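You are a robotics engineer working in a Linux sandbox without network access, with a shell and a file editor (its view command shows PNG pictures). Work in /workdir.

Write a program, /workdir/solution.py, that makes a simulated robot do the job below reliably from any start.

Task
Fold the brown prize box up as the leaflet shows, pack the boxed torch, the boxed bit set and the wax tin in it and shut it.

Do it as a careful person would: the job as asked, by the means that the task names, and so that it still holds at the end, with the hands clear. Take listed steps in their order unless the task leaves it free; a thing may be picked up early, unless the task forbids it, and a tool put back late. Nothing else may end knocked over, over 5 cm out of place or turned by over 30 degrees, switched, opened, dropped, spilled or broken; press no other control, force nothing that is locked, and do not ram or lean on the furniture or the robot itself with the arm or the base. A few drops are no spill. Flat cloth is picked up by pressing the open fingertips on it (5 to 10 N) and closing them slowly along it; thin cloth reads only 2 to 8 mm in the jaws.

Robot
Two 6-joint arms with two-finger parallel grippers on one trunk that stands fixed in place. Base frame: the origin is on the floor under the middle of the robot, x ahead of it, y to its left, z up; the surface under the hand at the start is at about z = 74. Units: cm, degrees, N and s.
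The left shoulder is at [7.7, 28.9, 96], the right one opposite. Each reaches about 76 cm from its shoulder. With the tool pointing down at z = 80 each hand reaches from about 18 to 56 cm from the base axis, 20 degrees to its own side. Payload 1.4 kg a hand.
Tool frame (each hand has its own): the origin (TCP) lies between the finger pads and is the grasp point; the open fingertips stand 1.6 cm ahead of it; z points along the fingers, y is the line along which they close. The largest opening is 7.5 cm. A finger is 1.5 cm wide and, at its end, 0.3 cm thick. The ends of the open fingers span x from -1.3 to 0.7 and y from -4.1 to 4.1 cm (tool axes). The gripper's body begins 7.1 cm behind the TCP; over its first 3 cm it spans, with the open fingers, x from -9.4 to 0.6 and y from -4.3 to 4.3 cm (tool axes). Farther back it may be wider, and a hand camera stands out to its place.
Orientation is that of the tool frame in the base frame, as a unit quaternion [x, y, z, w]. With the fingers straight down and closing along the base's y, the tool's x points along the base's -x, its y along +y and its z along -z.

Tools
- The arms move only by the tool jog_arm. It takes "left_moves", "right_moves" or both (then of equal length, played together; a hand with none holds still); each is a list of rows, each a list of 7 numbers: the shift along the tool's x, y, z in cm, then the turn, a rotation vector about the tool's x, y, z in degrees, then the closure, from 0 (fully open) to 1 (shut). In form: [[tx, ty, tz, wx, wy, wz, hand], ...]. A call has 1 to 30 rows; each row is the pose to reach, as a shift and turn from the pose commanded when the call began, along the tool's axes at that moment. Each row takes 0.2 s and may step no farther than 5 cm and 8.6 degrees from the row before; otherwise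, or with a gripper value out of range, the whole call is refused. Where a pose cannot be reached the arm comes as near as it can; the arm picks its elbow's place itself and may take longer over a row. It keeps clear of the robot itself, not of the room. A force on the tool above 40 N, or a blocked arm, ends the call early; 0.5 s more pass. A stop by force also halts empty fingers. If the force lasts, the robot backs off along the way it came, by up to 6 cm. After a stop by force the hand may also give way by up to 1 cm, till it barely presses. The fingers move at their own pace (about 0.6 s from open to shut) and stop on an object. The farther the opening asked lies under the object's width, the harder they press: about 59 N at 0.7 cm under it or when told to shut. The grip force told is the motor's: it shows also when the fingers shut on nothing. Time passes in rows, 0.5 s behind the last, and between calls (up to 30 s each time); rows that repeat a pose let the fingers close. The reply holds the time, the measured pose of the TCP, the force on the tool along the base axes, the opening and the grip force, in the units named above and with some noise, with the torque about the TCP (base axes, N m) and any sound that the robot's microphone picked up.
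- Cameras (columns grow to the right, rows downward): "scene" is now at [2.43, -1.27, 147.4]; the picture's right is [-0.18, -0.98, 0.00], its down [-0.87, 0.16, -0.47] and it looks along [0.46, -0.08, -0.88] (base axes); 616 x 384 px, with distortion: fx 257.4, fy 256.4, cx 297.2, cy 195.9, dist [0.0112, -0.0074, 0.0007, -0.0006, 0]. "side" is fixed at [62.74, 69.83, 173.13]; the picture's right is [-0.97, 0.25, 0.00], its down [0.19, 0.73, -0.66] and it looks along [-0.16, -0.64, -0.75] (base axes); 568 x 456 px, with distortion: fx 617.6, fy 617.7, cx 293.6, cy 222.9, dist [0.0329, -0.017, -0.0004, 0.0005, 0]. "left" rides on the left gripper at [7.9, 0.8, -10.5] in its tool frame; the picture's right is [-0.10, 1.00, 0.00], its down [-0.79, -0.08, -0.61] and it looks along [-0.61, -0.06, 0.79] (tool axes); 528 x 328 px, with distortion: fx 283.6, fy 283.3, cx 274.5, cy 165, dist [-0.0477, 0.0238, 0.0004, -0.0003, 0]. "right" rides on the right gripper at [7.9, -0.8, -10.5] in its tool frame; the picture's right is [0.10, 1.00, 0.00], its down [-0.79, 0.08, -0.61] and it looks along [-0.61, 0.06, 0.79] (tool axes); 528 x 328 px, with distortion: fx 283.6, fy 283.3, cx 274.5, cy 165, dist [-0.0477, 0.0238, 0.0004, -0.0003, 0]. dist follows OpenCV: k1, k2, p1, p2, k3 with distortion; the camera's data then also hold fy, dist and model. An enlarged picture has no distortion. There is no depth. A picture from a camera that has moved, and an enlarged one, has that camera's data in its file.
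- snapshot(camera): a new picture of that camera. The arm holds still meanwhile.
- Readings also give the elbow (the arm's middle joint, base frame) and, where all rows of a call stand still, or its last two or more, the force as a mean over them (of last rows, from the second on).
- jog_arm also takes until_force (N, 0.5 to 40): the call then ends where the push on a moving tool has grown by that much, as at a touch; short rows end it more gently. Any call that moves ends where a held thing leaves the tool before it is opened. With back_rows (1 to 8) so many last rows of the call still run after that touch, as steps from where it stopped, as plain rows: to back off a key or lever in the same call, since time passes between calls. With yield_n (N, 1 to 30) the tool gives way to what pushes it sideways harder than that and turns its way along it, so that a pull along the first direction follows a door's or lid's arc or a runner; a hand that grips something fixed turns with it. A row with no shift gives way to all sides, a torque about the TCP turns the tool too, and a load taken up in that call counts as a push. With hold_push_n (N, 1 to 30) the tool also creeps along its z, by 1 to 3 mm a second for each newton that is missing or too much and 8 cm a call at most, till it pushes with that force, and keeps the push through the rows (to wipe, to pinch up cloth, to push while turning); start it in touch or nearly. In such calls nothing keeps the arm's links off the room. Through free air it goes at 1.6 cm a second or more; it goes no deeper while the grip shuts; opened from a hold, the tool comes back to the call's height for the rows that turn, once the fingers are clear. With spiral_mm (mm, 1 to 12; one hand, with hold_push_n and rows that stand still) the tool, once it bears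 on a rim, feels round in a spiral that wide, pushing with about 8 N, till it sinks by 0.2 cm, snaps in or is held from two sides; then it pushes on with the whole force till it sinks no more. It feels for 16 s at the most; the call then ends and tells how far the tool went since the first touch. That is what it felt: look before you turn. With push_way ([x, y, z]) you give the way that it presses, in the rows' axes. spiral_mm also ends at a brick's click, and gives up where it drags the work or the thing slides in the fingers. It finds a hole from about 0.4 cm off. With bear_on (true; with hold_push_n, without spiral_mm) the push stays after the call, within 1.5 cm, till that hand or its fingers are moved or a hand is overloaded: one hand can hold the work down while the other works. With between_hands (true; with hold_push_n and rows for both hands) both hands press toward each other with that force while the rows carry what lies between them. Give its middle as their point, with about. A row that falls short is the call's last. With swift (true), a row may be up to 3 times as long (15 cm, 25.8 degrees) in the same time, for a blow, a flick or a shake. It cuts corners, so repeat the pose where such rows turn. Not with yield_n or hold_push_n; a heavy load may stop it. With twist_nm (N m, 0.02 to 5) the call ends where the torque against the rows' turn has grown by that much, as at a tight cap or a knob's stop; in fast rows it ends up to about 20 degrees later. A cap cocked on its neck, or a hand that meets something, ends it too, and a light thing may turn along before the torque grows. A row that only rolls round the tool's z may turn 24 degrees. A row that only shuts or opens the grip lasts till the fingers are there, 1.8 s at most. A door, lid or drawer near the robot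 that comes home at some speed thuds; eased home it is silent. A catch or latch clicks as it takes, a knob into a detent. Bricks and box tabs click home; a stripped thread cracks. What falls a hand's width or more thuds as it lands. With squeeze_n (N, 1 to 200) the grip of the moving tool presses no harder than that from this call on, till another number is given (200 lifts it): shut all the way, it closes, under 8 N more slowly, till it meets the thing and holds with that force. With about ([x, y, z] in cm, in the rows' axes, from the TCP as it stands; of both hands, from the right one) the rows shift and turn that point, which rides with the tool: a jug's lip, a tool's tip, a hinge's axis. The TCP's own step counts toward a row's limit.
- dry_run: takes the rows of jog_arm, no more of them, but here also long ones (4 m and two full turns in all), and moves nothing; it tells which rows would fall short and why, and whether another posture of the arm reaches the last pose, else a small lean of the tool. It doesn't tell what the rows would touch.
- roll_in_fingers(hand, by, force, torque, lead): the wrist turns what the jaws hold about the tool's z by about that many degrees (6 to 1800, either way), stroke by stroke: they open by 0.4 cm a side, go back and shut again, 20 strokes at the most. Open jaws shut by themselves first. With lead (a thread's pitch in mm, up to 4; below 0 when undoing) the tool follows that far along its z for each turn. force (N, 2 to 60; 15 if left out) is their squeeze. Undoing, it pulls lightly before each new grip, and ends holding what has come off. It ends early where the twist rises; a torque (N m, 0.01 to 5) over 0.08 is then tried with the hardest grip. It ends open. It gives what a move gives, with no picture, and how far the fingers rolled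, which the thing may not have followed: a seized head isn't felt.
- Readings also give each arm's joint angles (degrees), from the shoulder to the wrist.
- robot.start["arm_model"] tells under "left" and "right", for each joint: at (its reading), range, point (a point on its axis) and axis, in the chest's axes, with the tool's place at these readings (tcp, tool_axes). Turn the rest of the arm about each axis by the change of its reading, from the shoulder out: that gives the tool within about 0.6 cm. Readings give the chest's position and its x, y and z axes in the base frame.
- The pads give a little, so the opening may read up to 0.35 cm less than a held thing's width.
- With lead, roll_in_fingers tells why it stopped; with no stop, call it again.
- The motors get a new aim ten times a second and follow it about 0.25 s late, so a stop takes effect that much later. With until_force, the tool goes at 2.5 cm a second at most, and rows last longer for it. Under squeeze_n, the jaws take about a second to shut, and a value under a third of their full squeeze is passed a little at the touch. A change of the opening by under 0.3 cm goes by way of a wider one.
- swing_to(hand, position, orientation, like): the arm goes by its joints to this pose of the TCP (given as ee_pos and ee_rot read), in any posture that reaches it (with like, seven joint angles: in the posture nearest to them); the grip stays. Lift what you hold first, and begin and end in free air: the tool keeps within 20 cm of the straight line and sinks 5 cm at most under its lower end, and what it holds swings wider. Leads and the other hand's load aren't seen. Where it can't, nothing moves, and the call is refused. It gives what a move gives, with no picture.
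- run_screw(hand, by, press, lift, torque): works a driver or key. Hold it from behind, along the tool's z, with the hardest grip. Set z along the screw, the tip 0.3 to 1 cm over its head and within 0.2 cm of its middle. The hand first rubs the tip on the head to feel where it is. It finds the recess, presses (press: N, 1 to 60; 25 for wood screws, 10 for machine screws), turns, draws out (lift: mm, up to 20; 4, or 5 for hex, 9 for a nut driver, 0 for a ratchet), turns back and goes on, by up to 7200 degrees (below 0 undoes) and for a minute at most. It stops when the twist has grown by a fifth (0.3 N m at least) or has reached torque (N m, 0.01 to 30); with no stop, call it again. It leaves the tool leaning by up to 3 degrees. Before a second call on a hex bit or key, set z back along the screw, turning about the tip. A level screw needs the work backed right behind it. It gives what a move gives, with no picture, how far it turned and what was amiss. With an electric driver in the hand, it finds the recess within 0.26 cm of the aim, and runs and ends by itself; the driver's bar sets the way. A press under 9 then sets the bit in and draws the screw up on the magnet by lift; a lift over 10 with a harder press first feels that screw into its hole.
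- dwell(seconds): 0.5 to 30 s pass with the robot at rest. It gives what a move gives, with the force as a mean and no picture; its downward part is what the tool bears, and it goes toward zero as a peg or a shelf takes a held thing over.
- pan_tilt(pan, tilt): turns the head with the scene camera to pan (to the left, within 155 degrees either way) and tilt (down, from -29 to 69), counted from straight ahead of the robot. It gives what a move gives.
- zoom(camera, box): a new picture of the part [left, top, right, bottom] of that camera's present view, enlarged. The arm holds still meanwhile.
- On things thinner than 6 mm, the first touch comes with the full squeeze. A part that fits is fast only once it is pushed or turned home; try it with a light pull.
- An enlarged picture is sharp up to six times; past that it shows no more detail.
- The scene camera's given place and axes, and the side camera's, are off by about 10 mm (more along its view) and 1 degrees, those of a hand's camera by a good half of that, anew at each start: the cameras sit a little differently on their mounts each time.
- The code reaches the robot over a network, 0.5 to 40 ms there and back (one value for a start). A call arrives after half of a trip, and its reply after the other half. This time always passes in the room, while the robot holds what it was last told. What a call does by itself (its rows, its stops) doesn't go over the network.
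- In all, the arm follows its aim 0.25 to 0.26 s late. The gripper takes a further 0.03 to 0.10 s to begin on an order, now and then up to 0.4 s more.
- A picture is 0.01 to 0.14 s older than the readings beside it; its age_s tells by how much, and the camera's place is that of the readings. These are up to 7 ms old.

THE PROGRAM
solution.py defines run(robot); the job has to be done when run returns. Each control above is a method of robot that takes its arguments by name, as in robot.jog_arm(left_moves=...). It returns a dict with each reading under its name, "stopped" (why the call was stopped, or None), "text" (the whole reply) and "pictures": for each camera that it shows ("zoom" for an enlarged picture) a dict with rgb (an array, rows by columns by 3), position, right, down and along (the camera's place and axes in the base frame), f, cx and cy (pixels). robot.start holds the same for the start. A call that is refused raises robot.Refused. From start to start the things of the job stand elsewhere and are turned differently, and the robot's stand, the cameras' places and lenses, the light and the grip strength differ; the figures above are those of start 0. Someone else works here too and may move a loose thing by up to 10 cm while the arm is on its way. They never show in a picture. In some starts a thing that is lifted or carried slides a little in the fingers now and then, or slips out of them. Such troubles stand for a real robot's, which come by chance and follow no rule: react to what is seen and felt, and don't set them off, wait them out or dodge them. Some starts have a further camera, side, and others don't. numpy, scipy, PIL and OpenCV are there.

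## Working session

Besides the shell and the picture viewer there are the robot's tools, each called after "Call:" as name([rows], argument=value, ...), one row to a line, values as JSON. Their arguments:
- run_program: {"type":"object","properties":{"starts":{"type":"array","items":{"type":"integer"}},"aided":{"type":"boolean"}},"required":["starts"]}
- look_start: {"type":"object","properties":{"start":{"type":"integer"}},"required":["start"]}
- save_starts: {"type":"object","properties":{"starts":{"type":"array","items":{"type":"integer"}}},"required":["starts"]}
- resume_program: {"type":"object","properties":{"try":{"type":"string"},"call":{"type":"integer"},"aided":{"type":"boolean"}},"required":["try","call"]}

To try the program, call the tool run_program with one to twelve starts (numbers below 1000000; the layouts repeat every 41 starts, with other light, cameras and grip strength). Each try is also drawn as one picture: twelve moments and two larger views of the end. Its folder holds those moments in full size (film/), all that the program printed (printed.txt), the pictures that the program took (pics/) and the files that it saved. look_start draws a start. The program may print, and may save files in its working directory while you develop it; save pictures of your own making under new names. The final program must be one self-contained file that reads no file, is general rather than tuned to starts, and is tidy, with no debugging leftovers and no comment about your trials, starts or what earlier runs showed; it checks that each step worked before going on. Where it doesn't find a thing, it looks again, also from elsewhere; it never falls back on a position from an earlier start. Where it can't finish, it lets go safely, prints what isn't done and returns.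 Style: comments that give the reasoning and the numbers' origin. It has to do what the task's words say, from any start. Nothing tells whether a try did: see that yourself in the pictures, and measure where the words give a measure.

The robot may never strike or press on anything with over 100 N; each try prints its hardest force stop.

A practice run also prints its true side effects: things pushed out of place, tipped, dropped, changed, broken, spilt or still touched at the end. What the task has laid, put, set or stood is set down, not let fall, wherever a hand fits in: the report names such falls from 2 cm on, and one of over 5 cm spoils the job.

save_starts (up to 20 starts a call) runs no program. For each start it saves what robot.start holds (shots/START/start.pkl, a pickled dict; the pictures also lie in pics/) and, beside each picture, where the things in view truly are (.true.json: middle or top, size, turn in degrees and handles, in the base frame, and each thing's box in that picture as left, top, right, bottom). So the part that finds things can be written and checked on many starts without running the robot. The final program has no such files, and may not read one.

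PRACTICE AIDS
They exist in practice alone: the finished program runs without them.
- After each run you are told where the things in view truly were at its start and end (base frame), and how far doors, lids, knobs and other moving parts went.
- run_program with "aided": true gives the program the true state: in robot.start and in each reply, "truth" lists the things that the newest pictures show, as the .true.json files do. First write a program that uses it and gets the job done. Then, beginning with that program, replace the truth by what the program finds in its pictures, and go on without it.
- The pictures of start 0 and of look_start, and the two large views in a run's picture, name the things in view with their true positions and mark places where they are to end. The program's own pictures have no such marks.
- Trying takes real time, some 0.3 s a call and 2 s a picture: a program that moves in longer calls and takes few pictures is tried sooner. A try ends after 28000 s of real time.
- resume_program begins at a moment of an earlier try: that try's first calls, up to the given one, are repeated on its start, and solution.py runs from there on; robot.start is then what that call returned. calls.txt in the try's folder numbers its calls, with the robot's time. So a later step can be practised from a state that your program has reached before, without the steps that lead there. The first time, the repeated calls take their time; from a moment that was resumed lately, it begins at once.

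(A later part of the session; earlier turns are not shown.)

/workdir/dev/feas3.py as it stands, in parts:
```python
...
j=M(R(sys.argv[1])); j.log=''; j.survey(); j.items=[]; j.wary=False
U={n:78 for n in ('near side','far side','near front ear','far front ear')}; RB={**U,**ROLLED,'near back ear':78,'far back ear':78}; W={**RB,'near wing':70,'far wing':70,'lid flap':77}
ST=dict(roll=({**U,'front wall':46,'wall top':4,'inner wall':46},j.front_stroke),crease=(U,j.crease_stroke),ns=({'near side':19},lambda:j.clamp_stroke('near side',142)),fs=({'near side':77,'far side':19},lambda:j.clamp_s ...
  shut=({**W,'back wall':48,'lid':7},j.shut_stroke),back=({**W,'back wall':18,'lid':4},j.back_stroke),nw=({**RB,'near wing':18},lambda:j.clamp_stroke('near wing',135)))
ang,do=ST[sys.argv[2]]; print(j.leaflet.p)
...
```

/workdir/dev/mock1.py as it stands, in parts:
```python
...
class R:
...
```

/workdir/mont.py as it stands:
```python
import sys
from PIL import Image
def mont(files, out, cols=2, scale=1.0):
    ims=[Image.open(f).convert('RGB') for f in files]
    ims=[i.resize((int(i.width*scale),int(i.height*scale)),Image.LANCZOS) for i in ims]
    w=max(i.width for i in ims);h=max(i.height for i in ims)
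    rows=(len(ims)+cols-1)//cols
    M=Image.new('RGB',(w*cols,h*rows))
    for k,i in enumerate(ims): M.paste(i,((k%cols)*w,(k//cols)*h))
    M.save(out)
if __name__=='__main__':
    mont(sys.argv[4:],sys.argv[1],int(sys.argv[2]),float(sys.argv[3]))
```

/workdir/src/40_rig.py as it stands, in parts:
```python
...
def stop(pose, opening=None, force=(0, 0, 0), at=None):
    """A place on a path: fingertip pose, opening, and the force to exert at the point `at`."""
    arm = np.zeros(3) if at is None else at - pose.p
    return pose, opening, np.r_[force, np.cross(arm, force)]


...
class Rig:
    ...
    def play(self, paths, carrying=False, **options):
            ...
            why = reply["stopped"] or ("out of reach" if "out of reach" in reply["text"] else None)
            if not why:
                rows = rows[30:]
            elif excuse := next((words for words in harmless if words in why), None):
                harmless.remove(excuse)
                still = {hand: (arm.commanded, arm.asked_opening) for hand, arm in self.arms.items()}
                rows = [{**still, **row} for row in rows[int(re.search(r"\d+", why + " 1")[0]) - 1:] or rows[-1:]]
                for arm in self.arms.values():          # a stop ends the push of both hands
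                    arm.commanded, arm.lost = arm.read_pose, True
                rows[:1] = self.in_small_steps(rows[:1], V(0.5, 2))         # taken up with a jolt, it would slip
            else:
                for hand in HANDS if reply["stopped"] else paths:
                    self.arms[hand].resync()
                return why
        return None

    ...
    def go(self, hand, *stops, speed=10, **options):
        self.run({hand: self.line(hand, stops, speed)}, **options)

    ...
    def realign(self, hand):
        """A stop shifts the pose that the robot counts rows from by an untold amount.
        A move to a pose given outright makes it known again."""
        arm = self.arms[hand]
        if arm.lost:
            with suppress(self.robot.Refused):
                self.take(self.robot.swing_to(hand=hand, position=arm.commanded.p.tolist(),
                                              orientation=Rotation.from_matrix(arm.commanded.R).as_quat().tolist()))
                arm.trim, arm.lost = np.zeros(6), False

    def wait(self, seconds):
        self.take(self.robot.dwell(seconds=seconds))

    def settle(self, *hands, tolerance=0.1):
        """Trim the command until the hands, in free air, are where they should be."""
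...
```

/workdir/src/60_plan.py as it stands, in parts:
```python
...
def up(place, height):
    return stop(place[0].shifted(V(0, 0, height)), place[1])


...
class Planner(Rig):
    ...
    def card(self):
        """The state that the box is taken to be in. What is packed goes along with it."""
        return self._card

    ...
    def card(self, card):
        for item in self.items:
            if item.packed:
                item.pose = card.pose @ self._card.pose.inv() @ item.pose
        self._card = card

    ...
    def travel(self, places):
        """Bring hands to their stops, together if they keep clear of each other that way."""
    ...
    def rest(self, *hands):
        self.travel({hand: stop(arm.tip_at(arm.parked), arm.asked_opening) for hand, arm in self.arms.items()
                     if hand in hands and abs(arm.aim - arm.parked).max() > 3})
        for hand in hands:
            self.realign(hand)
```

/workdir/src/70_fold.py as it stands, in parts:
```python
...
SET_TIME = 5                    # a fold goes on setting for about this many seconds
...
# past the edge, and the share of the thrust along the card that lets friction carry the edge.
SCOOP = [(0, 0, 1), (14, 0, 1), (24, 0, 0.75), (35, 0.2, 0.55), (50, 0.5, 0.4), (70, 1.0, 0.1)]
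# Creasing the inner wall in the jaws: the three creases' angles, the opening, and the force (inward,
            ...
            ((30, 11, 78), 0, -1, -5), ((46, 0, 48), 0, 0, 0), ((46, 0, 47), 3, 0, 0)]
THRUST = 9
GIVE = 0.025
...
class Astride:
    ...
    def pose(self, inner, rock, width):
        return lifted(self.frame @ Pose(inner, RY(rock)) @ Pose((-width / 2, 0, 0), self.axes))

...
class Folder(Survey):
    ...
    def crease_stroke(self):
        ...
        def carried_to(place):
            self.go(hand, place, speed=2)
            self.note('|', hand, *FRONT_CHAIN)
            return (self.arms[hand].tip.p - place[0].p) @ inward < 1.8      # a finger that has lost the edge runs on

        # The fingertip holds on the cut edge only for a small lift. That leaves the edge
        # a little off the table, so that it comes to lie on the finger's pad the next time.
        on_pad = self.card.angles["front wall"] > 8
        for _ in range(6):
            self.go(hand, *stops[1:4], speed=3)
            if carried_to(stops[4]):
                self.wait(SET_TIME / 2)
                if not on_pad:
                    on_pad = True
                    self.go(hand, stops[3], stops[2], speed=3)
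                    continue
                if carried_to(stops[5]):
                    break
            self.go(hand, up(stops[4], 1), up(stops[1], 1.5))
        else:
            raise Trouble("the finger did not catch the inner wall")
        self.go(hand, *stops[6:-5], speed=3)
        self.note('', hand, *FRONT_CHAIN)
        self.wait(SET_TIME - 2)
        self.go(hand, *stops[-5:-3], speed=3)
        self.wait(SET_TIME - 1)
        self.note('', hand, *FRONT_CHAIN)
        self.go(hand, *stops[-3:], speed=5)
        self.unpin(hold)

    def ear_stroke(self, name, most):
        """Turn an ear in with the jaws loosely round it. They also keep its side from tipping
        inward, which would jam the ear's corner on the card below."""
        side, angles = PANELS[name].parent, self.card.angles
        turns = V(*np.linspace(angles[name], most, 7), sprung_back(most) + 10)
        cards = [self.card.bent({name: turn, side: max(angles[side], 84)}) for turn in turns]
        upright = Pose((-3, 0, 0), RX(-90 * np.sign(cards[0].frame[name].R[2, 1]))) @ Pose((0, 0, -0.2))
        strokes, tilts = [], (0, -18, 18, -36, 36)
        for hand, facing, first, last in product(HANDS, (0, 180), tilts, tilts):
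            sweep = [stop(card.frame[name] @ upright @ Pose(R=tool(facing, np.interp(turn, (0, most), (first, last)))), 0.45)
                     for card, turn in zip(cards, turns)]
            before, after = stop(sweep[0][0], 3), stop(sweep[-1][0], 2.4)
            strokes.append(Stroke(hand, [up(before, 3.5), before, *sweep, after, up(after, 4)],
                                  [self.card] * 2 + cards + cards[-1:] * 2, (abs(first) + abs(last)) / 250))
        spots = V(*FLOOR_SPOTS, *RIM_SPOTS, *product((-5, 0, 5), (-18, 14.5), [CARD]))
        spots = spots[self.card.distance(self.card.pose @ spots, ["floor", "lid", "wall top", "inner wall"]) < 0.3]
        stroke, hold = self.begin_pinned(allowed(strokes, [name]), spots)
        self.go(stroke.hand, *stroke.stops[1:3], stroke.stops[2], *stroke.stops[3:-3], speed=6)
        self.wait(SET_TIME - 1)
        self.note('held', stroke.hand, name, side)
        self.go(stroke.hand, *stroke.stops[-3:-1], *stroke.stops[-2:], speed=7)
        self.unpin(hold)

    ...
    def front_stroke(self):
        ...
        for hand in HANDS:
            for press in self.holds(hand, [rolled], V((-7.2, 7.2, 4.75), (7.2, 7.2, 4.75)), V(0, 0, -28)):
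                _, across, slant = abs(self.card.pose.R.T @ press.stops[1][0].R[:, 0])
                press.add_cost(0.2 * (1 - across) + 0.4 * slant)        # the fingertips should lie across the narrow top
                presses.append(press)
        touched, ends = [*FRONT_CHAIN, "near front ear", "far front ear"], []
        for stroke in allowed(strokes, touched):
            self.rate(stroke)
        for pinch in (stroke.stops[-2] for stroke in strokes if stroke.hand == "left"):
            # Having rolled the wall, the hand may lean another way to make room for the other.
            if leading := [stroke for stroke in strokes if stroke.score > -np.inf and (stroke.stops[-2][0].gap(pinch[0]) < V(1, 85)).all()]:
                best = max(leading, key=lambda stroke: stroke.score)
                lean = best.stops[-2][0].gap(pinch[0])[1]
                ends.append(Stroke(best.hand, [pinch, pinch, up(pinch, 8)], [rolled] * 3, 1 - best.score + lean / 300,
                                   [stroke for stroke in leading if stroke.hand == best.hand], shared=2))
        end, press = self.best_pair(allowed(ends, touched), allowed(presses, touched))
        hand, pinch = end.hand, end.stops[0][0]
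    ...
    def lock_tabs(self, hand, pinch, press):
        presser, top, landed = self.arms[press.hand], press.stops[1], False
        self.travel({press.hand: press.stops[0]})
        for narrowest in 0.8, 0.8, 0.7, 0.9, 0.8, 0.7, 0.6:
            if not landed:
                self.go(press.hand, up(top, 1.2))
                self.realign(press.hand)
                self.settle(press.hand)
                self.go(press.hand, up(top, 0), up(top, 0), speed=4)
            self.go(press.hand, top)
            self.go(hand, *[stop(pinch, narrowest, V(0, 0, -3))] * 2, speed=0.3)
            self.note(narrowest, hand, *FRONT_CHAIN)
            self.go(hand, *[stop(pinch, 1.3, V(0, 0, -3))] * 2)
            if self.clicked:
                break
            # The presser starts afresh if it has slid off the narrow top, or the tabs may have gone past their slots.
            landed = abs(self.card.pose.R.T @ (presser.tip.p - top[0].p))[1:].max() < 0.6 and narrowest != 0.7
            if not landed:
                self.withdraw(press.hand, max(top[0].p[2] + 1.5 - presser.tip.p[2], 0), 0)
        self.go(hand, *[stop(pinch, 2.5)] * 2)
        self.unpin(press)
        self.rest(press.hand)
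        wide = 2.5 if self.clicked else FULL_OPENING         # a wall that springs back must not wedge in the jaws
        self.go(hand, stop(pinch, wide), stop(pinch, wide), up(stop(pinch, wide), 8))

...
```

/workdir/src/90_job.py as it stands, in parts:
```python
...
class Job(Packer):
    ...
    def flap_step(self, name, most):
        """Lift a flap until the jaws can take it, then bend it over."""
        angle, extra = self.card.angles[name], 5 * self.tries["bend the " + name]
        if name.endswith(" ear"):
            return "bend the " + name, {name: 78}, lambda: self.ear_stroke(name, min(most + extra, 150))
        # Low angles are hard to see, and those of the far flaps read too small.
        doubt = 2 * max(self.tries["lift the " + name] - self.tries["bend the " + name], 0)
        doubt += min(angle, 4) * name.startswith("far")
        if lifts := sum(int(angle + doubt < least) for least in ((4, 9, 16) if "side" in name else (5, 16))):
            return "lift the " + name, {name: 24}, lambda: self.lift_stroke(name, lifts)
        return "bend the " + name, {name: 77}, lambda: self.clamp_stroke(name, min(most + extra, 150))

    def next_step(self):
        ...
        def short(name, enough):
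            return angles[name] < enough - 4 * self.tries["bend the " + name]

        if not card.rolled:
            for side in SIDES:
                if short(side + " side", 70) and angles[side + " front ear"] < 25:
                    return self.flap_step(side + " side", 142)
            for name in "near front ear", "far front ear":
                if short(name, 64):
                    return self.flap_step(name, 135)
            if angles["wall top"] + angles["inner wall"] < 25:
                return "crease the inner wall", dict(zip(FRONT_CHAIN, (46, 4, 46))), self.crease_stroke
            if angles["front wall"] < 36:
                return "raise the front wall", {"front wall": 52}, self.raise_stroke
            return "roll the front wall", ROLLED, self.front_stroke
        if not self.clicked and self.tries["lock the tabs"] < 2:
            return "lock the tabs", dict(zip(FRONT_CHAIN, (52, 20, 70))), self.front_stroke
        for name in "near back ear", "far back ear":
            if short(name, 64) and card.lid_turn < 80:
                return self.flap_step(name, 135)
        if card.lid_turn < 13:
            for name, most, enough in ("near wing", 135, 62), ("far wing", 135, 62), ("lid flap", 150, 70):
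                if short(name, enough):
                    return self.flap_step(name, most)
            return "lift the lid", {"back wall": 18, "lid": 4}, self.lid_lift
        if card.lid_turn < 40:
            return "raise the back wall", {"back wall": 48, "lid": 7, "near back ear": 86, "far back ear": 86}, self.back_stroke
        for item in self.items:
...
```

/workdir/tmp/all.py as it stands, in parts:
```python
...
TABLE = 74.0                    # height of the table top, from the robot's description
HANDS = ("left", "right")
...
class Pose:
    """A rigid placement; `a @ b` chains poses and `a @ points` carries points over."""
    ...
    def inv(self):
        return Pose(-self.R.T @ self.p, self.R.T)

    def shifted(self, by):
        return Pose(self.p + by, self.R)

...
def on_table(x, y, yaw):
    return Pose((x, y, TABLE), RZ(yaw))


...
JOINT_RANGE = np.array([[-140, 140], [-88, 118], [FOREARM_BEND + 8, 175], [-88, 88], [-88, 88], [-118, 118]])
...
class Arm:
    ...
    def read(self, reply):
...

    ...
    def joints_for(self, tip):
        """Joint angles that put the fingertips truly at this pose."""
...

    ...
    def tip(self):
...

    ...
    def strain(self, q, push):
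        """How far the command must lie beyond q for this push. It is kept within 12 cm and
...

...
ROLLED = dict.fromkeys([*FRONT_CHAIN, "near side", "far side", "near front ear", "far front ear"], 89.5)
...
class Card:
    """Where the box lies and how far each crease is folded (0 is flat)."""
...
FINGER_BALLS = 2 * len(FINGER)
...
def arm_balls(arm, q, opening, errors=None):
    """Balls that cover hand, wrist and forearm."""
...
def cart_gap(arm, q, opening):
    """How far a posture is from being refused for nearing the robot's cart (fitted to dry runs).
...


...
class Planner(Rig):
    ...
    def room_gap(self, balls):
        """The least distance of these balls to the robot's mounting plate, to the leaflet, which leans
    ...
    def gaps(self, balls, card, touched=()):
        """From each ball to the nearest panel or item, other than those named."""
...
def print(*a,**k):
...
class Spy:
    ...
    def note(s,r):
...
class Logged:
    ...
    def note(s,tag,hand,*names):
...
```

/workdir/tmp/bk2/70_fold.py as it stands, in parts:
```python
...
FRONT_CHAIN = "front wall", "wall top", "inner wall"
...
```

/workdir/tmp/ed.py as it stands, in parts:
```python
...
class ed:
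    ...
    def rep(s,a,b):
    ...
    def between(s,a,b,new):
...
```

```bash
cd /workdir && cat runs/075_start2/log.txt | cut -c1-500; python mont.py tmp/a.png 3 0.8 runs/075_start2/peek*.png
```

```text
resumed 074_start2 456
#456 lift near wing  <0.85 r[ -8 -19]z[-1  0]> | sq:0/6.6 9:26/6.4 | sq:9/6.6 14:46/6.1 fit0 
   => [476 905s] (32.3,-7.0,7.5) nW=20 T (32.3,-6.9,7.6) wt=88 iw=92 nbe=77 nW=22 
#476 bend near wing  <0.75 r[ -9 -19]z[-2  0]>  0.23:78e0.4,0.1 0.23:134e0.5,-0.0 fit0 
   => [487 932s] (32.4,-6.8,8.2) nW=76 T (32.4,-6.8,8.4) wt=88 iw=92 nbe=77 
#487 lift far wing  <0.78 r[  8 -19]z[1 0]>  | sq:2/6.2 9:27/6.0 | sq:10/6.6 14:46/5.9 fit0 
   => [508 968s] (32.4,-6.8,8.0) fW=16 T (32.4,-6.7,8.1) wt=88 iw=92 nbe=77 fW=22 
#508 bend far wing  <0.59 r[  9 -19]z[1 0]>  0.54:73e-0.1,-0.5 0.19:135e0.2,-0.2 fit0 
   => [519 1000s] (32.2,-6.9,8.5) fW=78 T (32.2,-6.8,8.7) wt=88 iw=92 nbe=77 
#519 lift lid flap  <0.81 r[  0 -26]z[ 0 -1]>  | sq:0/6.7 9:26/6.4 | sq:10/6.5 14:47/5.9 fit0 
   => [539 1033s] (32.2,-6.7,8.6) lf=20 T (32.2,-6.7,9.0) wt=88 iw=92 lf=22 nbe=77 
#539 bend lid flap  <0.50 r[ -2 -27]z[ 0 -3]>  0.2:72e0.2,-0.0 0.19:142e0.0,-0.1 fit0 
   => [550 1056s] (32.2,-6.9,9.0) lf=84 T (32.3,-6.9,9.0) wt=88 iw=92 lf=82 
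#550 lift lid  <0.94 r[  9 -19]z[ 0 -5] l[-4  3]z[-3  1]>  [557]  r[  8.9 -14.5   9.1]e[ 0.4 -1.2 -0.9]o0.2F[-2  4  5] (32.9,-6.9,10.0) wt=87 iw=92 l=22 lf=82 nbe=79 fbe=79 fW=89
fit0 
   => [562 1086s] (32.4,-6.6,10.2) bw=6 l=3 T (32.3,-6.6,9.9) wt=87 iw=92 l=6 lf=82 nbe=77 fbe=79 
#562 lift lid  <0.87 r[  9 -22]z[ 0 -2] l[-4  3]z[-3  1]>  [569]  r[  8.7 -15.9  11.7]e[ 0.2 -0.8 -0.8]o0.2F[-2  3  3] (32.9,-6.6,10.9) wt=86 iw=93 l=24 lf=82 nbe=80 fbe=80 fW=89
fit0 
   => [574 1118s] (32.5,-6.3,11.4)  T (32.5,-6.2,11.3) wt=86 iw=93 l=7 lf=82 nbe=77 fbe=80 
#574 lift lid  <0.68 r[  9 -22]z[ 0 -5] l[-5  3]z[-1  3]>  [581]  r[  8.5 -16.1  11.5]e[ 0.  -1.1 -1. ]o0.2F[-1  3  5] (33.0,-6.4,11.9) wt=84 iw=94 l=22 lf=82 nbe=81 fbe=80 fW=89
fit0 
   => [586 1150s] (32.6,-6.0,12.8) bw=9 T (32.6,-6.0,12.4) wt=84 iw=95 bw=7 l=9 lf=82 nbe=77 fbe=80 
```

View /workdir/tmp/a.png

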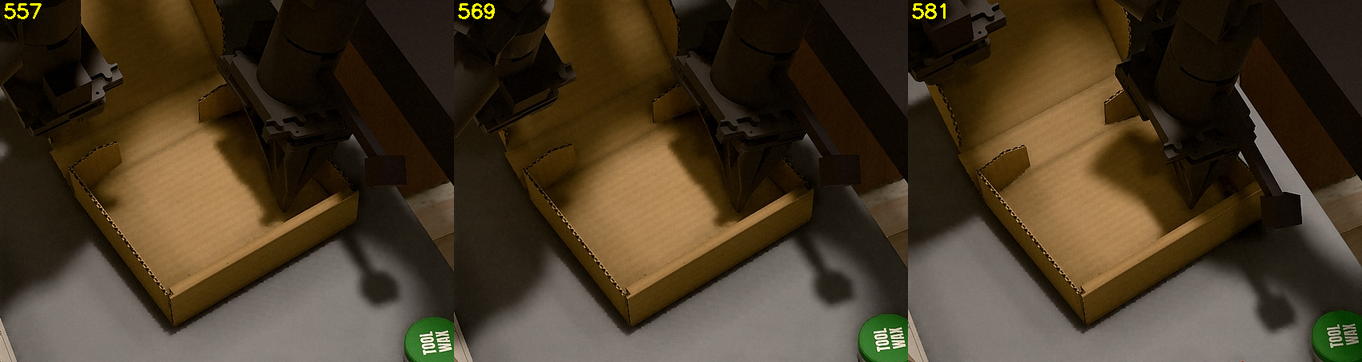

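```bash
cd /workdir && grep -hE "back ear|lift lid|back wall|nbe|bw=" runs/06[0-3]*/log.txt runs/06[0-3]*/printed.txt | cut -c1-330 | head -30; OMP_NUM_THREADS=1 python tmp/tr.py 074_start2 "list(range(322,366))+list(range(404,420))"
```

```text
bend near back ear <0.75 r[-10 -11]z[-3 -1] l[0 3]z[0 3]> held:145e-0.4,-0.7 [312]  r[-6.2 -6.3  1.6]e[-0.7 -0.4 -0.4]o0.0F[ 1  2 -4] (39.2,-11.9,-1.7) nbe=145
[316 598s] (38.2,-12.1,-0.3) nbe=83
bend far back ear <0.72 r[ 10 -10]z[ 0 -3] l[-4  3]z[-2  3]> held:139e0.2,-0.1 [322]  r[ 6.1 -5.3  2.2]e[0.1 0.2 0.1]o0.0F[0 1 0] (39.2,-11.9,-1.9) fbe=139
lift lid flap <1.00 r[  0 -26]z[ 0 -1]> | sq:0/6.8 9:25/6.5 | sq:9/6.8 14:46/6.1 [398 775s] (37.9,-11.6,-3.6) lf=22
lift lid <0.94 r[  9 -22]z[ 0 -5] l[-4  3]z[-3  1]> [413]  r[  8.3 -16.5  11.2]e[-0.3 -0.6 -0.6]o0.3F[-1  2  4] (38.9,-11.5,-4.8) bw=43 l=5 nbe=84 fbe=84 fW=89
[417 826s] (37.9,-11.7,-3.2) bw=16 l=-0
raise back wall <0.01 r[  0 -27]z[ 0 -6] l[5 3]z[-4  4]>   >>[419] the right forearm leant on something, up to 31 N
HALT raise the back wall
raise back wall <0.58 r[  9 -18]z[ 0 -6] l[-5  7]z[0 6]> 0.26:6,4e-0.6,-0.3 0.26:9,9e-1.1,-0.1 0.26:13,14e-1.6,0.4 0.26:20,16e-2.2,1.2 0.26:23,23e-2.8,2.2 0.26:26,31e-3.2,3.3 [419]  r[ 9.  -9.9 14.2]e[ 0.5 -3.1  3.3]o0.3F[-1  6 -1] (39.3,-10.4,-3.0) bw=26 l=31 fW=89
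[424 839s] (38.3,-12.0,-1.3) bw=8 l=11
HALT raise the back wall
322 l [-0.1 13.2  6.1]  o0.00 F [0 0 0] r [-4.7 -4.1  0.3]  o0.00 F [  1   2 -19] 37 6 48
323 l [ 0.1 13.2  6.1]  o0.00 F [0 0 1] r [-4.7 -4.1  0.3]  o0.00 F [  1   2 -19] 37 6 48
324 l [0.2 5.3 6.2] [0.2 7.9 3.7] o3.67 F [ 0 -4 -2] r [-4.7 -4.1  0.3]  o0.00 F [  1   2 -19] 84 10 64
325 l [0.1 5.1 5. ] [0.1 8.4 3.2] o3.69 F [  0  -1 -14] r [-4.7 -4.1  0.3]  o0.00 F [  1   2 -19] 85 10 80
326 l [-0.   4.8  4.4] [-0.   8.2  3. ] o3.71 F [  0   1 -20] r [-4.7 -4.1  0.3]  o0.00 F [  1   2 -19] 91 11 82
327 l [-0.1  4.8  4.3] [-0.1  8.2  2.9] o3.71 F [  0   1 -20] r [-4.7 -4.1  0.3]  o0.00 F [  0   2 -19] 91 11 84
328 l [-0.   4.7  4.1] [-0.   8.   3.2] o3.42 F [  0   1 -24] r [-4.7 -4.1  0.3]  o0.00 F [  0   2 -19] 91 12 87
329 l [0.  4.8 3.9] [0.  8.1 3. ] o3.44 F [  0   0 -27] r [-4.7 -4.   0.3]  o0.00 F [  0   2 -19] 91 12 90
330 l [-0.2  4.9  3.5] [-0.2  8.3  2.7] o3.43 F [  0   1 -28] r [-4.7 -4.1  0.3]  o0.00 F [  0   2 -19] 91 12 94
331 l [-0.2  5.2  3.1] [-0.2  8.5  2.2] o3.44 F [  0   1 -29] r [-4.7 -4.   0.3]  o0.00 F [  0   2 -19] 91 14 98
332 l [-0.   5.   3.1] [-0.   7.8  2.6] o2.85 F [  0   0 -28] r [-4.7 -4.1  0.3]  o0.00 F [  0   2 -19] 91 16 103
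333 l [0.  5.1 3. ] [0.  7.8 2.5] o2.77 F [  0   0 -28] r [-4.7 -4.   0.3]  o0.00 F [  0   2 -19] 91 17 107
334 l [0.  4.5 3.1] [-0.   7.3  2.6] o2.84 F [  0   0 -31] r [-4.6 -3.7  0.6]  o0.00 F [  1   3 -22] 89 19 110
335 l [0.  4.5 3.2] [-0.   7.2  2.7] o2.77 F [  0   0 -31] r [-4.6 -3.8  0.6]  o0.00 F [  1   3 -22] 89 16 113
336 l [0.2 5.  0.3] [ 0.2  7.7 -0.1] o2.75 F [  0   4 -15] r [-4.6 -4.   0.3]  o0.00 F [  0   2 -20] 90 30 119
337 l [0.3 5.5 0.2] [0.3 7.6 0. ] o2.15 F [ 0  3 -7] r [-4.6 -4.   0.3]  o0.00 F [  0   2 -20] 90 34 124
338 l [0.2 5.5 0.2] [0.2 7.4 0.1] o1.96 F [ 0  3 -4] r [-4.6 -4.   0.3]  o0.00 F [  0   2 -20] 90 36 124
339 l [-0.2  6.3  0.6] [-0.2  7.5  0.6] o1.19 F [-4  3  3] r [-4.7 -3.9  0.3]  o0.00 F [  0   2 -20] 91 51 122
340 l [0.1 6.3 0.8] [0.1 7.5 0.8] o1.21 F [-5  3  3] r [-4.8 -3.3  0.6]  o0.00 F [ -8 -14  22] 90 54 120
341 l [0.1 6.4 0.7] [0.  7.8 0.7] o1.43 F [-5  3  4] r [-4.8 -3.4  0.6]  o0.00 F [ -8 -14  21] 90 52 119
342 l [-0.8  7.2  0.6] [-0.8  8.3  0.7] o1.14 F [-2  2 -1] r [-4.6 -3.7  5.9]  o0.00 F [ 0 -1  2] 91 53 122
343 l [-0.6  7.   0.7] [-0.6  8.3  0.7] o1.24 F [-2  2 -1] r [-4.5 -3.7  6. ]  o0.00 F [-40 -22  51] 91 52 122
344 l [-0.5  7.   0.7] [-0.5  8.5  0.7] o1.47 F [-2  2  0] r [-4.5 -3.7  6. ]  o0.00 F [-40 -22  51] 90 52 119
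345 l [-1.1  7.8  0.6] [-1.1  9.   0.6] o1.18 F [-1  1 -1] r [ 7.1  7.2 10.6]  o0.00 F [-1  0  1] 91 54 121
346 l [-1.1  7.8  0.6] [-1.1  9.   0.6] o1.18 F [-1  1 -1] r [7.1 7.2 5.9]  o0.00 F [ 0  1 -1] 91 54 121
347 l [-1.1  7.8  0.6] [-1.1  9.   0.6] o1.18 F [-1  1 -1] r [7.1 7.2 5.9]  o0.00 F [ 0  1 -1] 91 54 121
348 l [-1.1  7.8  0.6] [-1.1  9.   0.6] o1.18 F [-1  1 -1] r [6.9 7.2 5.6]  o0.00 F [0 0 0] 91 54 121
349 l [-1.1  7.8  0.6] [-1.1  9.   0.6] o1.18 F [-1  1 -1] r [7.4 7.3 5.9]  o0.00 F [0 0 0] 91 54 121
350 l [-1.1  7.8  0.6] [-1.1  9.   0.6] o1.18 F [-1  1 -1] r [7.4 7.3 6. ]  o0.00 F [ 0  0 -1] 91 54 121
351 l [-1.1  7.8  0.6] [-1.1  9.   0.6] o1.18 F [-1  1 -1] r [7.4 7.3 4.9]  o0.00 F [ 0  0 -2] 91 54 121
352 l [-1.1  7.8  0.6] [-1.1  9.   0.6] o1.17 F [-1  1 -1] r [7.3 6.9 3.8]  o0.00 F [  0   0 -28] 91 54 121
353 l [-1.   8.   0.7] [-1.   9.   0.7] o0.93 F [-2  1  5] r [7.3 6.8 4. ]  o0.00 F [  0   0 -29] 91 58 121
354 l [-0.6  7.6  1.1] [-0.7  8.9  1.1] o1.27 F [-1  1  2] r [5.9 5.  0.4]  o0.00 F [ -1  -1 -20] 91 51 123
355 l [-0.7  7.6  1.1] [-0.7  8.9  1.1] o1.34 F [-1  1  2] r [5.8 5.3 0.7]  o0.00 F [ 0  0 -4] 91 52 121
356 l [-0.7  7.6  1.1] [-0.7  8.9  1.1] o1.32 F [-1  1  2] r [5.9 5.4 6.2]  o0.00 F [0 0 1] 90 52 121
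357 l [-0.7  7.5  1.1] [-0.7  8.9  1.1] o1.32 F [-1  1  2] r [7.3 7.3 5.7]  o0.00 F [1 0 1] 90 52 121
358 l [-0.7  7.5  1.1] [-0.7  8.9  1.1] o1.32 F [-1  1  2] r [7.1 7.2 5.4]  o0.00 F [1 0 2] 90 52 121
359 l [-0.7  7.5  1.1] [-0.7  8.9  1.1] o1.32 F [-1  1  2] r [6.9 7.1 5.6]  o0.00 F [ 0 -1  3] 90 52 121
360 l [-0.7  7.5  1.1] [-0.7  8.9  1.1] o1.32 F [-1  1  2] r [7.1 7.  5.8]  o0.00 F [ 0 -1  2] 90 52 121
361 l [-0.7  7.5  1.1] [-0.7  8.9  1.1] o1.32 F [-1  1  2] r [7.3 7.1 5.1]  o0.00 F [0 0 0] 90 52 121
362 l [-0.6  7.6  1.1] [-0.6  8.9  1.1] o1.30 F [-1  1  2] r [5.3 5.  1. ]  o0.00 F [  1  -2 -19] 90 52 121
363 l [-0.6  7.5  1.1] [-0.6  8.8  1.2] o1.30 F [-1  1  3] r [5.6 4.6 0.4]  o0.00 F [  0  -2 -16] 90 52 120
364 l [-0.6  7.4  1.4] [-0.6  8.7  1.4] o1.30 F [-1  0  1] r [5.  4.9 0.9]  o0.00 F [  1  -2 -19] 91 50 122
365 l [-0.5  7.7  1.4] [-0.5  8.5  1.4] o0.87 F [-1  0  2] r [5.6 4.5 0.3]  o0.00 F [  0  -2 -15] 91 57 122
404 l [-0.2  7.   2. ] [-0.2  8.3  2. ] o1.32 F [-1  0  0] r [7.1 7.3 4.6]  o0.00 F [  0   0 -28] 90 58 114
405 l [-0.2  6.9  2. ] [-0.2  8.2  2. ] o1.32 F [-1  0  0] r [5.8 4.5 0.3]  o0.00 F [  0   0 -16] 90 55 115
406 l [-0.2  7.2  2.1] [-0.2  8.1  2.1] o0.88 F [-1  0  0] r [5.8 4.5 0.3]  o0.00 F [  0  -1 -16] 91 56 122
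407 l [-0.1  6.9  2.1] [-0.2  8.2  2.1] o1.31 F [-1  0 -1] r [5.8 4.5 0.3]  o0.00 F [  0   0 -16] 90 52 118
408 l [-0.1  6.9  2.1] [-0.1  8.2  2.1] o1.32 F [-1  0 -1] r [5.8 4.7 0.6]  o0.00 F [1 0 0] 90 52 118
409 l [-0.1  6.9  2.1] [-0.1  8.2  2.1] o1.32 F [-1  0 -1] r [6.2 4.6 6.1]  o0.00 F [ 0 -1  6] 90 52 118
410 l [-0.1  6.9  2.1] [-0.2  8.2  2.1] o1.32 F [-1  0 -1] r [7.7 7.1 5.8]  o0.00 F [0 0 2] 90 52 118
411 l [-0.1  6.9  2.1] [-0.2  8.2  2.1] o1.32 F [-1  0 -1] r [7.5 7.3 5.8]  o0.00 F [0 0 1] 90 52 118
412 l [-0.1  6.9  2.1] [-0.2  8.2  2.1] o1.32 F [-1  0 -1] r [7.2 7.2 5.8]  o0.00 F [0 0 1] 90 52 118
413 l [-0.1  6.9  2.1] [-0.2  8.2  2.1] o1.32 F [-1  0 -1] r [7.1 7.1 4.8]  o0.00 F [0 0 0] 90 52 118
414 l [-0.1  6.9  2.1] [-0.1  8.2  2.1] o1.32 F [-1  0  0] r [6.8 7.2 4.5]  o0.00 F [  0   0 -28] 90 56 115
415 l [-0.2  7.   2.1] [-0.2  8.3  2.1] o1.28 F [0 0 0] r [6.9 6.7 3.7]  o0.00 F [ -1   0 -27] 90 71 103
416 l [-0.3  7.3  2.1] [-0.3  8.2  2.1] o0.90 F [0 0 0] r [6.8 6.6 3.4]  o0.00 F [ -1   0 -26] 91 86 94
417 l [-0.3  7.1  2.1] [-0.3  8.4  2.1] o1.30 F [ 0  0 -1] r [6.8 6.6 3.4]  o0.00 F [ -1   0 -26] 91 88 92
418 l [-0.   6.4  2.2] [-0.1  8.9  2.2] o2.50 F [-1  0  3] r [6.8 6.6 3.4]  o0.00 F [ -1   0 -26] 91 89 91
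419 l [-0.   6.3  2.3] [-0.   8.8  2.3] o2.50 F [-1  0  2] r [ 7.2  7.  10. ]  o0.00 F [ 0 -1  4] 89 88 91grep: runs/06[0-3]*/log.txt: No such file or directory
```

```bash
cd /workdir && PYTHONPATH=tmp python - <<'EOF'
from ed import ed
with ed('src/70_fold.py') as f:
    f.rep("(14, 0, 1), (24, 0, 0.75), (35, 0.2, 0.55)","(10, 0, 1), (21, 0, 1), (35, 0.2, 0.65)")
    f.rep("THRUST = 9","THRUST = 10")
    f.between("            if carried_to(stops[4]):","            self.go(hand, up(stops[4], 1), up(stops[1], 1.5))",
'''            if all(map(carried_to, stops[4:6])):
                if not on_pad:
                    on_pad = True
                    self.wait(SET_TIME / 2)
                    self.go(hand, stops[4], stops[3], stops[2], speed=3)
                    continue
                if carried_to(stops[6]):
                    break
''')
    f.rep("self.go(hand, up(stops[4], 1), up(stops[1], 1.5))","self.go(hand, up(stops[5], 1), up(stops[1], 2.5))")
    f.rep("self.go(hand, *stops[6:-5], speed=3)","self.go(hand, *stops[7:-5], speed=3)")
    f.rep('for pinch in (stroke.stops[-2] for stroke in strokes','for pinch in (up(stroke.stops[-2], 0) for stroke in strokes')
    f.between("        presser, top, landed = self.arms[press.hand]","            if self.clicked:\n                break",
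'''        presser, across, landed = self.arms[press.hand], self.card.pose.R[:, 1], False
        self.travel({press.hand: press.stops[0]})
        for narrowest in 0.8, 0.8, 0.7, 0.9, 0.8, 0.7, 0.6:
            if not landed:          # the wall is where the pinching jaws hold it
                top = press.stops[1][0].shifted((self.arms[hand].tip.p - pinch.p) @ across * across), *press.stops[1][1:]
                self.go(press.hand, up(top, 1.2))
                self.settle(press.hand)
                self.go(press.hand, up(top, 0), up(top, 0), speed=4)
            self.go(press.hand, top)
            self.go(hand, *[stop(pinch, narrowest)] * 2, speed=0.3)
            self.note(narrowest, hand, *FRONT_CHAIN)
            self.go(hand, *[stop(pinch, 1.3)] * 2)
''')
    f.rep("upright = Pose((-3, 0, 0)","upright = Pose((-3.4, 0, 0)")
with ed('src/40_rig.py') as f:
    f.rep('''                    arm.commanded, arm.lost = arm.read_pose, True
''','''                    arm.commanded, arm.lost = arm.read_pose, True
                for hand in HANDS:
                    self.realign(hand)
''')
    f.rep("arm.trim, arm.lost = np.zeros(6), False","arm.lost = False")
with ed('src/60_plan.py') as f:
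    f.rep('''        for hand in hands:
            self.realign(hand)''','''        for hand in hands:
            self.arms[hand].trim = np.zeros(6)
            self.realign(hand)''')
with ed('src/90_job.py') as f:
    f.rep('{name: 78}, lambda: self.ear_stroke(name, min(most + extra, 150))','{name: 83}, lambda: self.ear_stroke(name, min(most + extra, 155))')
    f.rep('''                if short(name, 64):
                    return self.flap_step(name, 135)''','''                if short(name, 72):
                    return self.flap_step(name, 148)''')
    f.rep('''            if short(name, 64) and card.lid_turn < 80:
                return self.flap_step(name, 135)''','''            # An ear that stands short of about 80 degrees wedges the back wall down.
            if short(name, 77 + 4 * self.tries["lift the lid"] if card.lid_turn < 13 else 64) and card.lid_turn < 80:
                return self.flap_step(name, 150)''')
with ed('dev/feas3.py') as f:
    f.rep("ST=dict(","S2={'near side':80,'far side':80}\nST=dict(nfe=(S2,lambda:j.ear_stroke('near front ear',148)),ffe=({**S2,'near front ear':83},lambda:j.ear_stroke('far front ear',148)),nbe=(ROLLED,lambda:j.ear_stroke('near back ear',150)),fbe=({**ROLLED,'near back ear':83},lambda:j.ear_stroke('far back ear',150)),")
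EOF
export OMP_NUM_THREADS=1; (for s in nfe ffe; do echo $s; python dev/feas3.py 16 $s "range(32,45,3)" "product([-10],(-8,0,8))"; done > tmp/f1.txt &  for s in nbe fbe; do echo $s; python dev/feas3.py 16 $s "range(32,45,3)" "product([-8],(0,8,16))"; done > tmp/f2.txt; wait); cat tmp/f1.txt tmp/f2.txt
```

```text
nfe
[56.67  5.1  74.  ]
 -10  -8 !no          r6           r5           l5           l4          
 -10   0 !no          r4           r5           r5           r5          
 -10   8 !no          r2           r7           r7           r5          
ffe
[56.67  5.1  74.  ]
 -10  -8 l2           !no          !no          !no          !no         
 -10   0 l2           !no          !no          !no          !no         
 -10   8 l3           l2           !no          !no          !no         
nbe
[56.67  5.1  74.  ]
  -8   0 r5           r4           r4           r4           r5          
  -8   8 r5           r5           r6           r6           r7          
  -8  16 r5           r5           r6           r6           r7          
fbe
[56.67  5.1  74.  ]
  -8   0 r1           r2           r3           r3           r0          
  -8   8 r0           r1           r2           r3           !no         
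  -8  16 !no          r0           r3           r3           !no         
```

```bash
cd /workdir && cat dev/mock1.py && cat > dev/why.py <<'EOF'
"""why strokes fail: why.py START STEP x y yaw"""
import sys;sys.path.insert(0,'/workdir/dev')
a=sys.argv[3:6]; sys.argv[3:]=['[]','[]']
exec(open('/workdir/dev/feas3.py').read())
def terms(s,st):
    arm=s.arms[st.hand]; T={}
    def m(k,v,i): 
        if v<T.get(k,(9,))[0]: T[k]=(round(float(v),1),i)
    for i,((pose,o,push),card) in enumerate(zip(st.stops,st.cards)):
        q=arm.joints_for(pose); sq=q+arm.strain(q,push)
        for n in range(6): m('j%d'%n,(min(min(x[n]-JOINT_RANGE[n,0],JOINT_RANGE[n,1]-x[n]) for x in(q,sq))-2)/6,i)
        b=arm_balls(arm,q,o); body=b[FINGER_BALLS:]
        m('fing',s.gaps(b,card,st.touched).min()/.6,i); m('body',s.gaps(body,card).min()/1.2,i); m('tab',(body[:,2]-body[:,3]-TABLE-2).min()/1.2,i); m('room',s.room_gap(b)/1.5,i); m('cart',cart_gap(arm,sq,o)/.5,i)
    return T
def show(strokes,*_):
    rows=[(min(v[0] for v in T.values()),k,T) for k,T in enumerate(terms(j,st) for st in strokes)]
    B=j.card.pose.inv()
    for h in HANDS:
      for sc,k,T in [r for r in sorted(rows,key=lambda r:-r[0]) if strokes[r[1]].hand==h][:5]:
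        st=strokes[k]; print(st.hand[0],k,'%.2f'%st.cost,*[(-10*B.R@st.stops[i][0].R[:,2])[:2].round().astype(int) for i in(1,-4)],{n:v for n,v in T.items() if v[0]<1})
    sys.exit()
j.best_pair=j.best_alone=show
j.card=Card(on_table(*map(float,a)),ang); do()
EOF
OMP_NUM_THREADS=1 python dev/why.py 16 ffe 37 -10 -2;  OMP_NUM_THREADS=1 python dev/why.py 16 fbe 35 -8 10
```

```text
import sys;sys.path.insert(0,'/workdir/dev')
from off import *
import time
class R:
    class Refused(Exception): pass
    def __init__(s,n):
        s.start=pickle.load(open(f'/workdir/shots/{n}/start.pkl','rb')); s.all=[t for f in glob.glob(f'/workdir/shots/{n}/pics/*.true.json') for t in json.load(open(f))['things']]; s.truth={t['name']:t for t in s.all}
class M(Job):
    T=0
    def play(s,paths,**k):
        if min(joint_margin(q) for path in paths.values() for q, *_ in path) < 1.0: raise Trouble("a pose is out of reach")
        for h,p in paths.items(): a=s.arms[h]; a.aim=a.q=p[-1][0]; a.asked_opening=p[-1][1]; a.opening=max(p[-1][1],3); a.push=p[-1][2]
        s.T+=0.5+0.2*max(map(len,paths.values())); s.clicked=True
    def wait(s,t): s.T+=t
    def nothing(s,*a,**k): pass
    peek=note=settle=realign=note_grip=nothing
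    def dry_run(s,rows): return []
    def noted(s,b):
        if not s.rehearsing: s.log+='%s%d'%(b[1].hand[0],round(b[0]*10))
    def note_trouble(s,e): s.log+='!'+str(e)[:12].replace(' ','_')
    def note_step(s,what,goal=None): s.wary=False; s.log+=' '+('(%.0f,%.0f,%.0f)'%(*goal.p[:2],goal.yaw) if goal else what[:2]+''.join(w[0] for w in what.split()[2:]).upper())
    def hand_view(s,h): return s.lenses[h]
    def pack_stroke(s,item):
        k=s.carry_stroke(item,s.places_for(item)); s.approach({k.hand:k.stops[0]}); s.go(k.hand,*k.stops[1:],k.stops[-2])
        P=k.stops[-1][0]@k.detail[0].inv()@item.pose; item.pose=Pose(P.p,RZ(P.yaw)); item.packed=True
    def observe(s,*g): s.rest(*HANDS)
    def survey(s):
        s.run({hand: s.through(hand, [arm.parked], FULL_OPENING) for hand, arm in s.arms.items()})
        s.card=Card(true_box(s)); s.fix=Pose(); s.items=[i.at(None) for i in ITEMS]; true_items(s)
        B=[t['centre'] for t in s.robot.all if t['name']=='steel ball'] or [(s.card.pose.p[0]-2,32)]; x=B[0][0]; C=s.card.corners
        s.table_edge=on_table(x-14.2,0,0); s.leaflet=on_table(C[:,0].max()+3.5,s.card.pose.p[1]+17,0)
        s.wall,s.clutter=min(-47,C[:,1].min()-5),max((i.pose@i.rim)[:,1].max()+3.5 for i in s.items)
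if __name__=='__main__':
  for n in sys.argv[1:]:
    j=M(R(n)); j.log=''; t=time.time()
    try: j.survey(); j.work()
    except Trouble as e: j.log+=' GAVE UP '+str(e)
    print(n,'e%.0f'%j.table_edge.p[0],' '.join(w for w in j.log.split() if os.environ.get('ALL') or re.search(r'[(!-]|[lr][012](?!\d)|^\D*$',w)),'T%.0f cpu%.0f'%(j.T,time.time()-t),flush=True)
[56.67  5.1  74.  ]
l 25 0.00 [1 0] [1 0] {'j2': (-1.8, 0), 'j3': (-0.9, 11), 'fing': (0.5, 8)}
l 26 0.07 [1 0] [-1 -3] {'j2': (-1.8, 0), 'j3': (-0.8, 0)}
l 28 0.14 [1 0] [-2 -5] {'j2': (-1.8, 0), 'j3': (-1.6, 8)}
l 30 0.07 [1 3] [1 0] {'j2': (-1.8, 7), 'j3': (-0.2, 11), 'fing': (0.5, 8)}
l 31 0.14 [1 3] [-1 -3] {'j2': (-1.8, 8), 'j3': (-0.7, 8)}
r 86 0.14 [ 1 -3] [-1 -3] {'j5': (-0.7, 0), 'fing': (-0.4, 2)}
r 88 0.22 [ 1 -3] [-2 -5] {'j5': (-0.7, 0), 'fing': (-0.4, 2)}
r 75 0.00 [1 0] [1 0] {'j5': (-1.3, 0), 'fing': (-0.2, 8)}
r 76 0.07 [1 0] [-1 -3] {'j5': (-1.3, 0), 'fing': (0.3, 8)}
r 78 0.14 [1 0] [-2 -5] {'j5': (-1.3, 0), 'fing': (0.9, 2)}
[56.67  5.1  74.  ]
l 35 0.07 [0 3] [0 0] {'j2': (-1.8, 3), 'j3': (-0.6, 11), 'j5': (-5.0, 2), 'fing': (-0.8, 3)}
l 36 0.14 [0 3] [-1  3] {'j2': (-1.8, 3), 'j3': (0.5, 11), 'j5': (-5.0, 2), 'fing': (-0.5, 2)}
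l 37 0.14 [0 3] [ 2 -3] {'j2': (-1.8, 3), 'j3': (-1.9, 8), 'j5': (-5.0, 2), 'fing': (-1.1, 8)}
l 38 0.22 [0 3] [-3  5] {'j2': (-1.8, 3), 'j3': (0.7, 4), 'j5': (-5.0, 2), 'fing': (-0.5, 2), 'body': (0.8, 8)}
l 39 0.22 [0 3] [ 3 -5] {'j2': (-1.8, 3), 'j3': (-4.2, 8), 'j5': (-5.0, 2), 'fing': (-1.2, 8), 'body': (0.2, 6)}
r 78 0.14 [0 0] [-3  5] {'fing': (0.7, 2), 'body': (0.8, 8)}
r 83 0.22 [ 0 -3] [-3  5] {'fing': (0.7, 8), 'body': (0.8, 8)}
r 93 0.29 [ 0 -6] [-3  5] {'fing': (0.7, 8), 'body': (0.8, 8)}
r 76 0.07 [0 0] [-1  3] {'fing': (0.2, 8)}
r 81 0.14 [ 0 -3] [-1  3] {'fing': (0.2, 8)}
```

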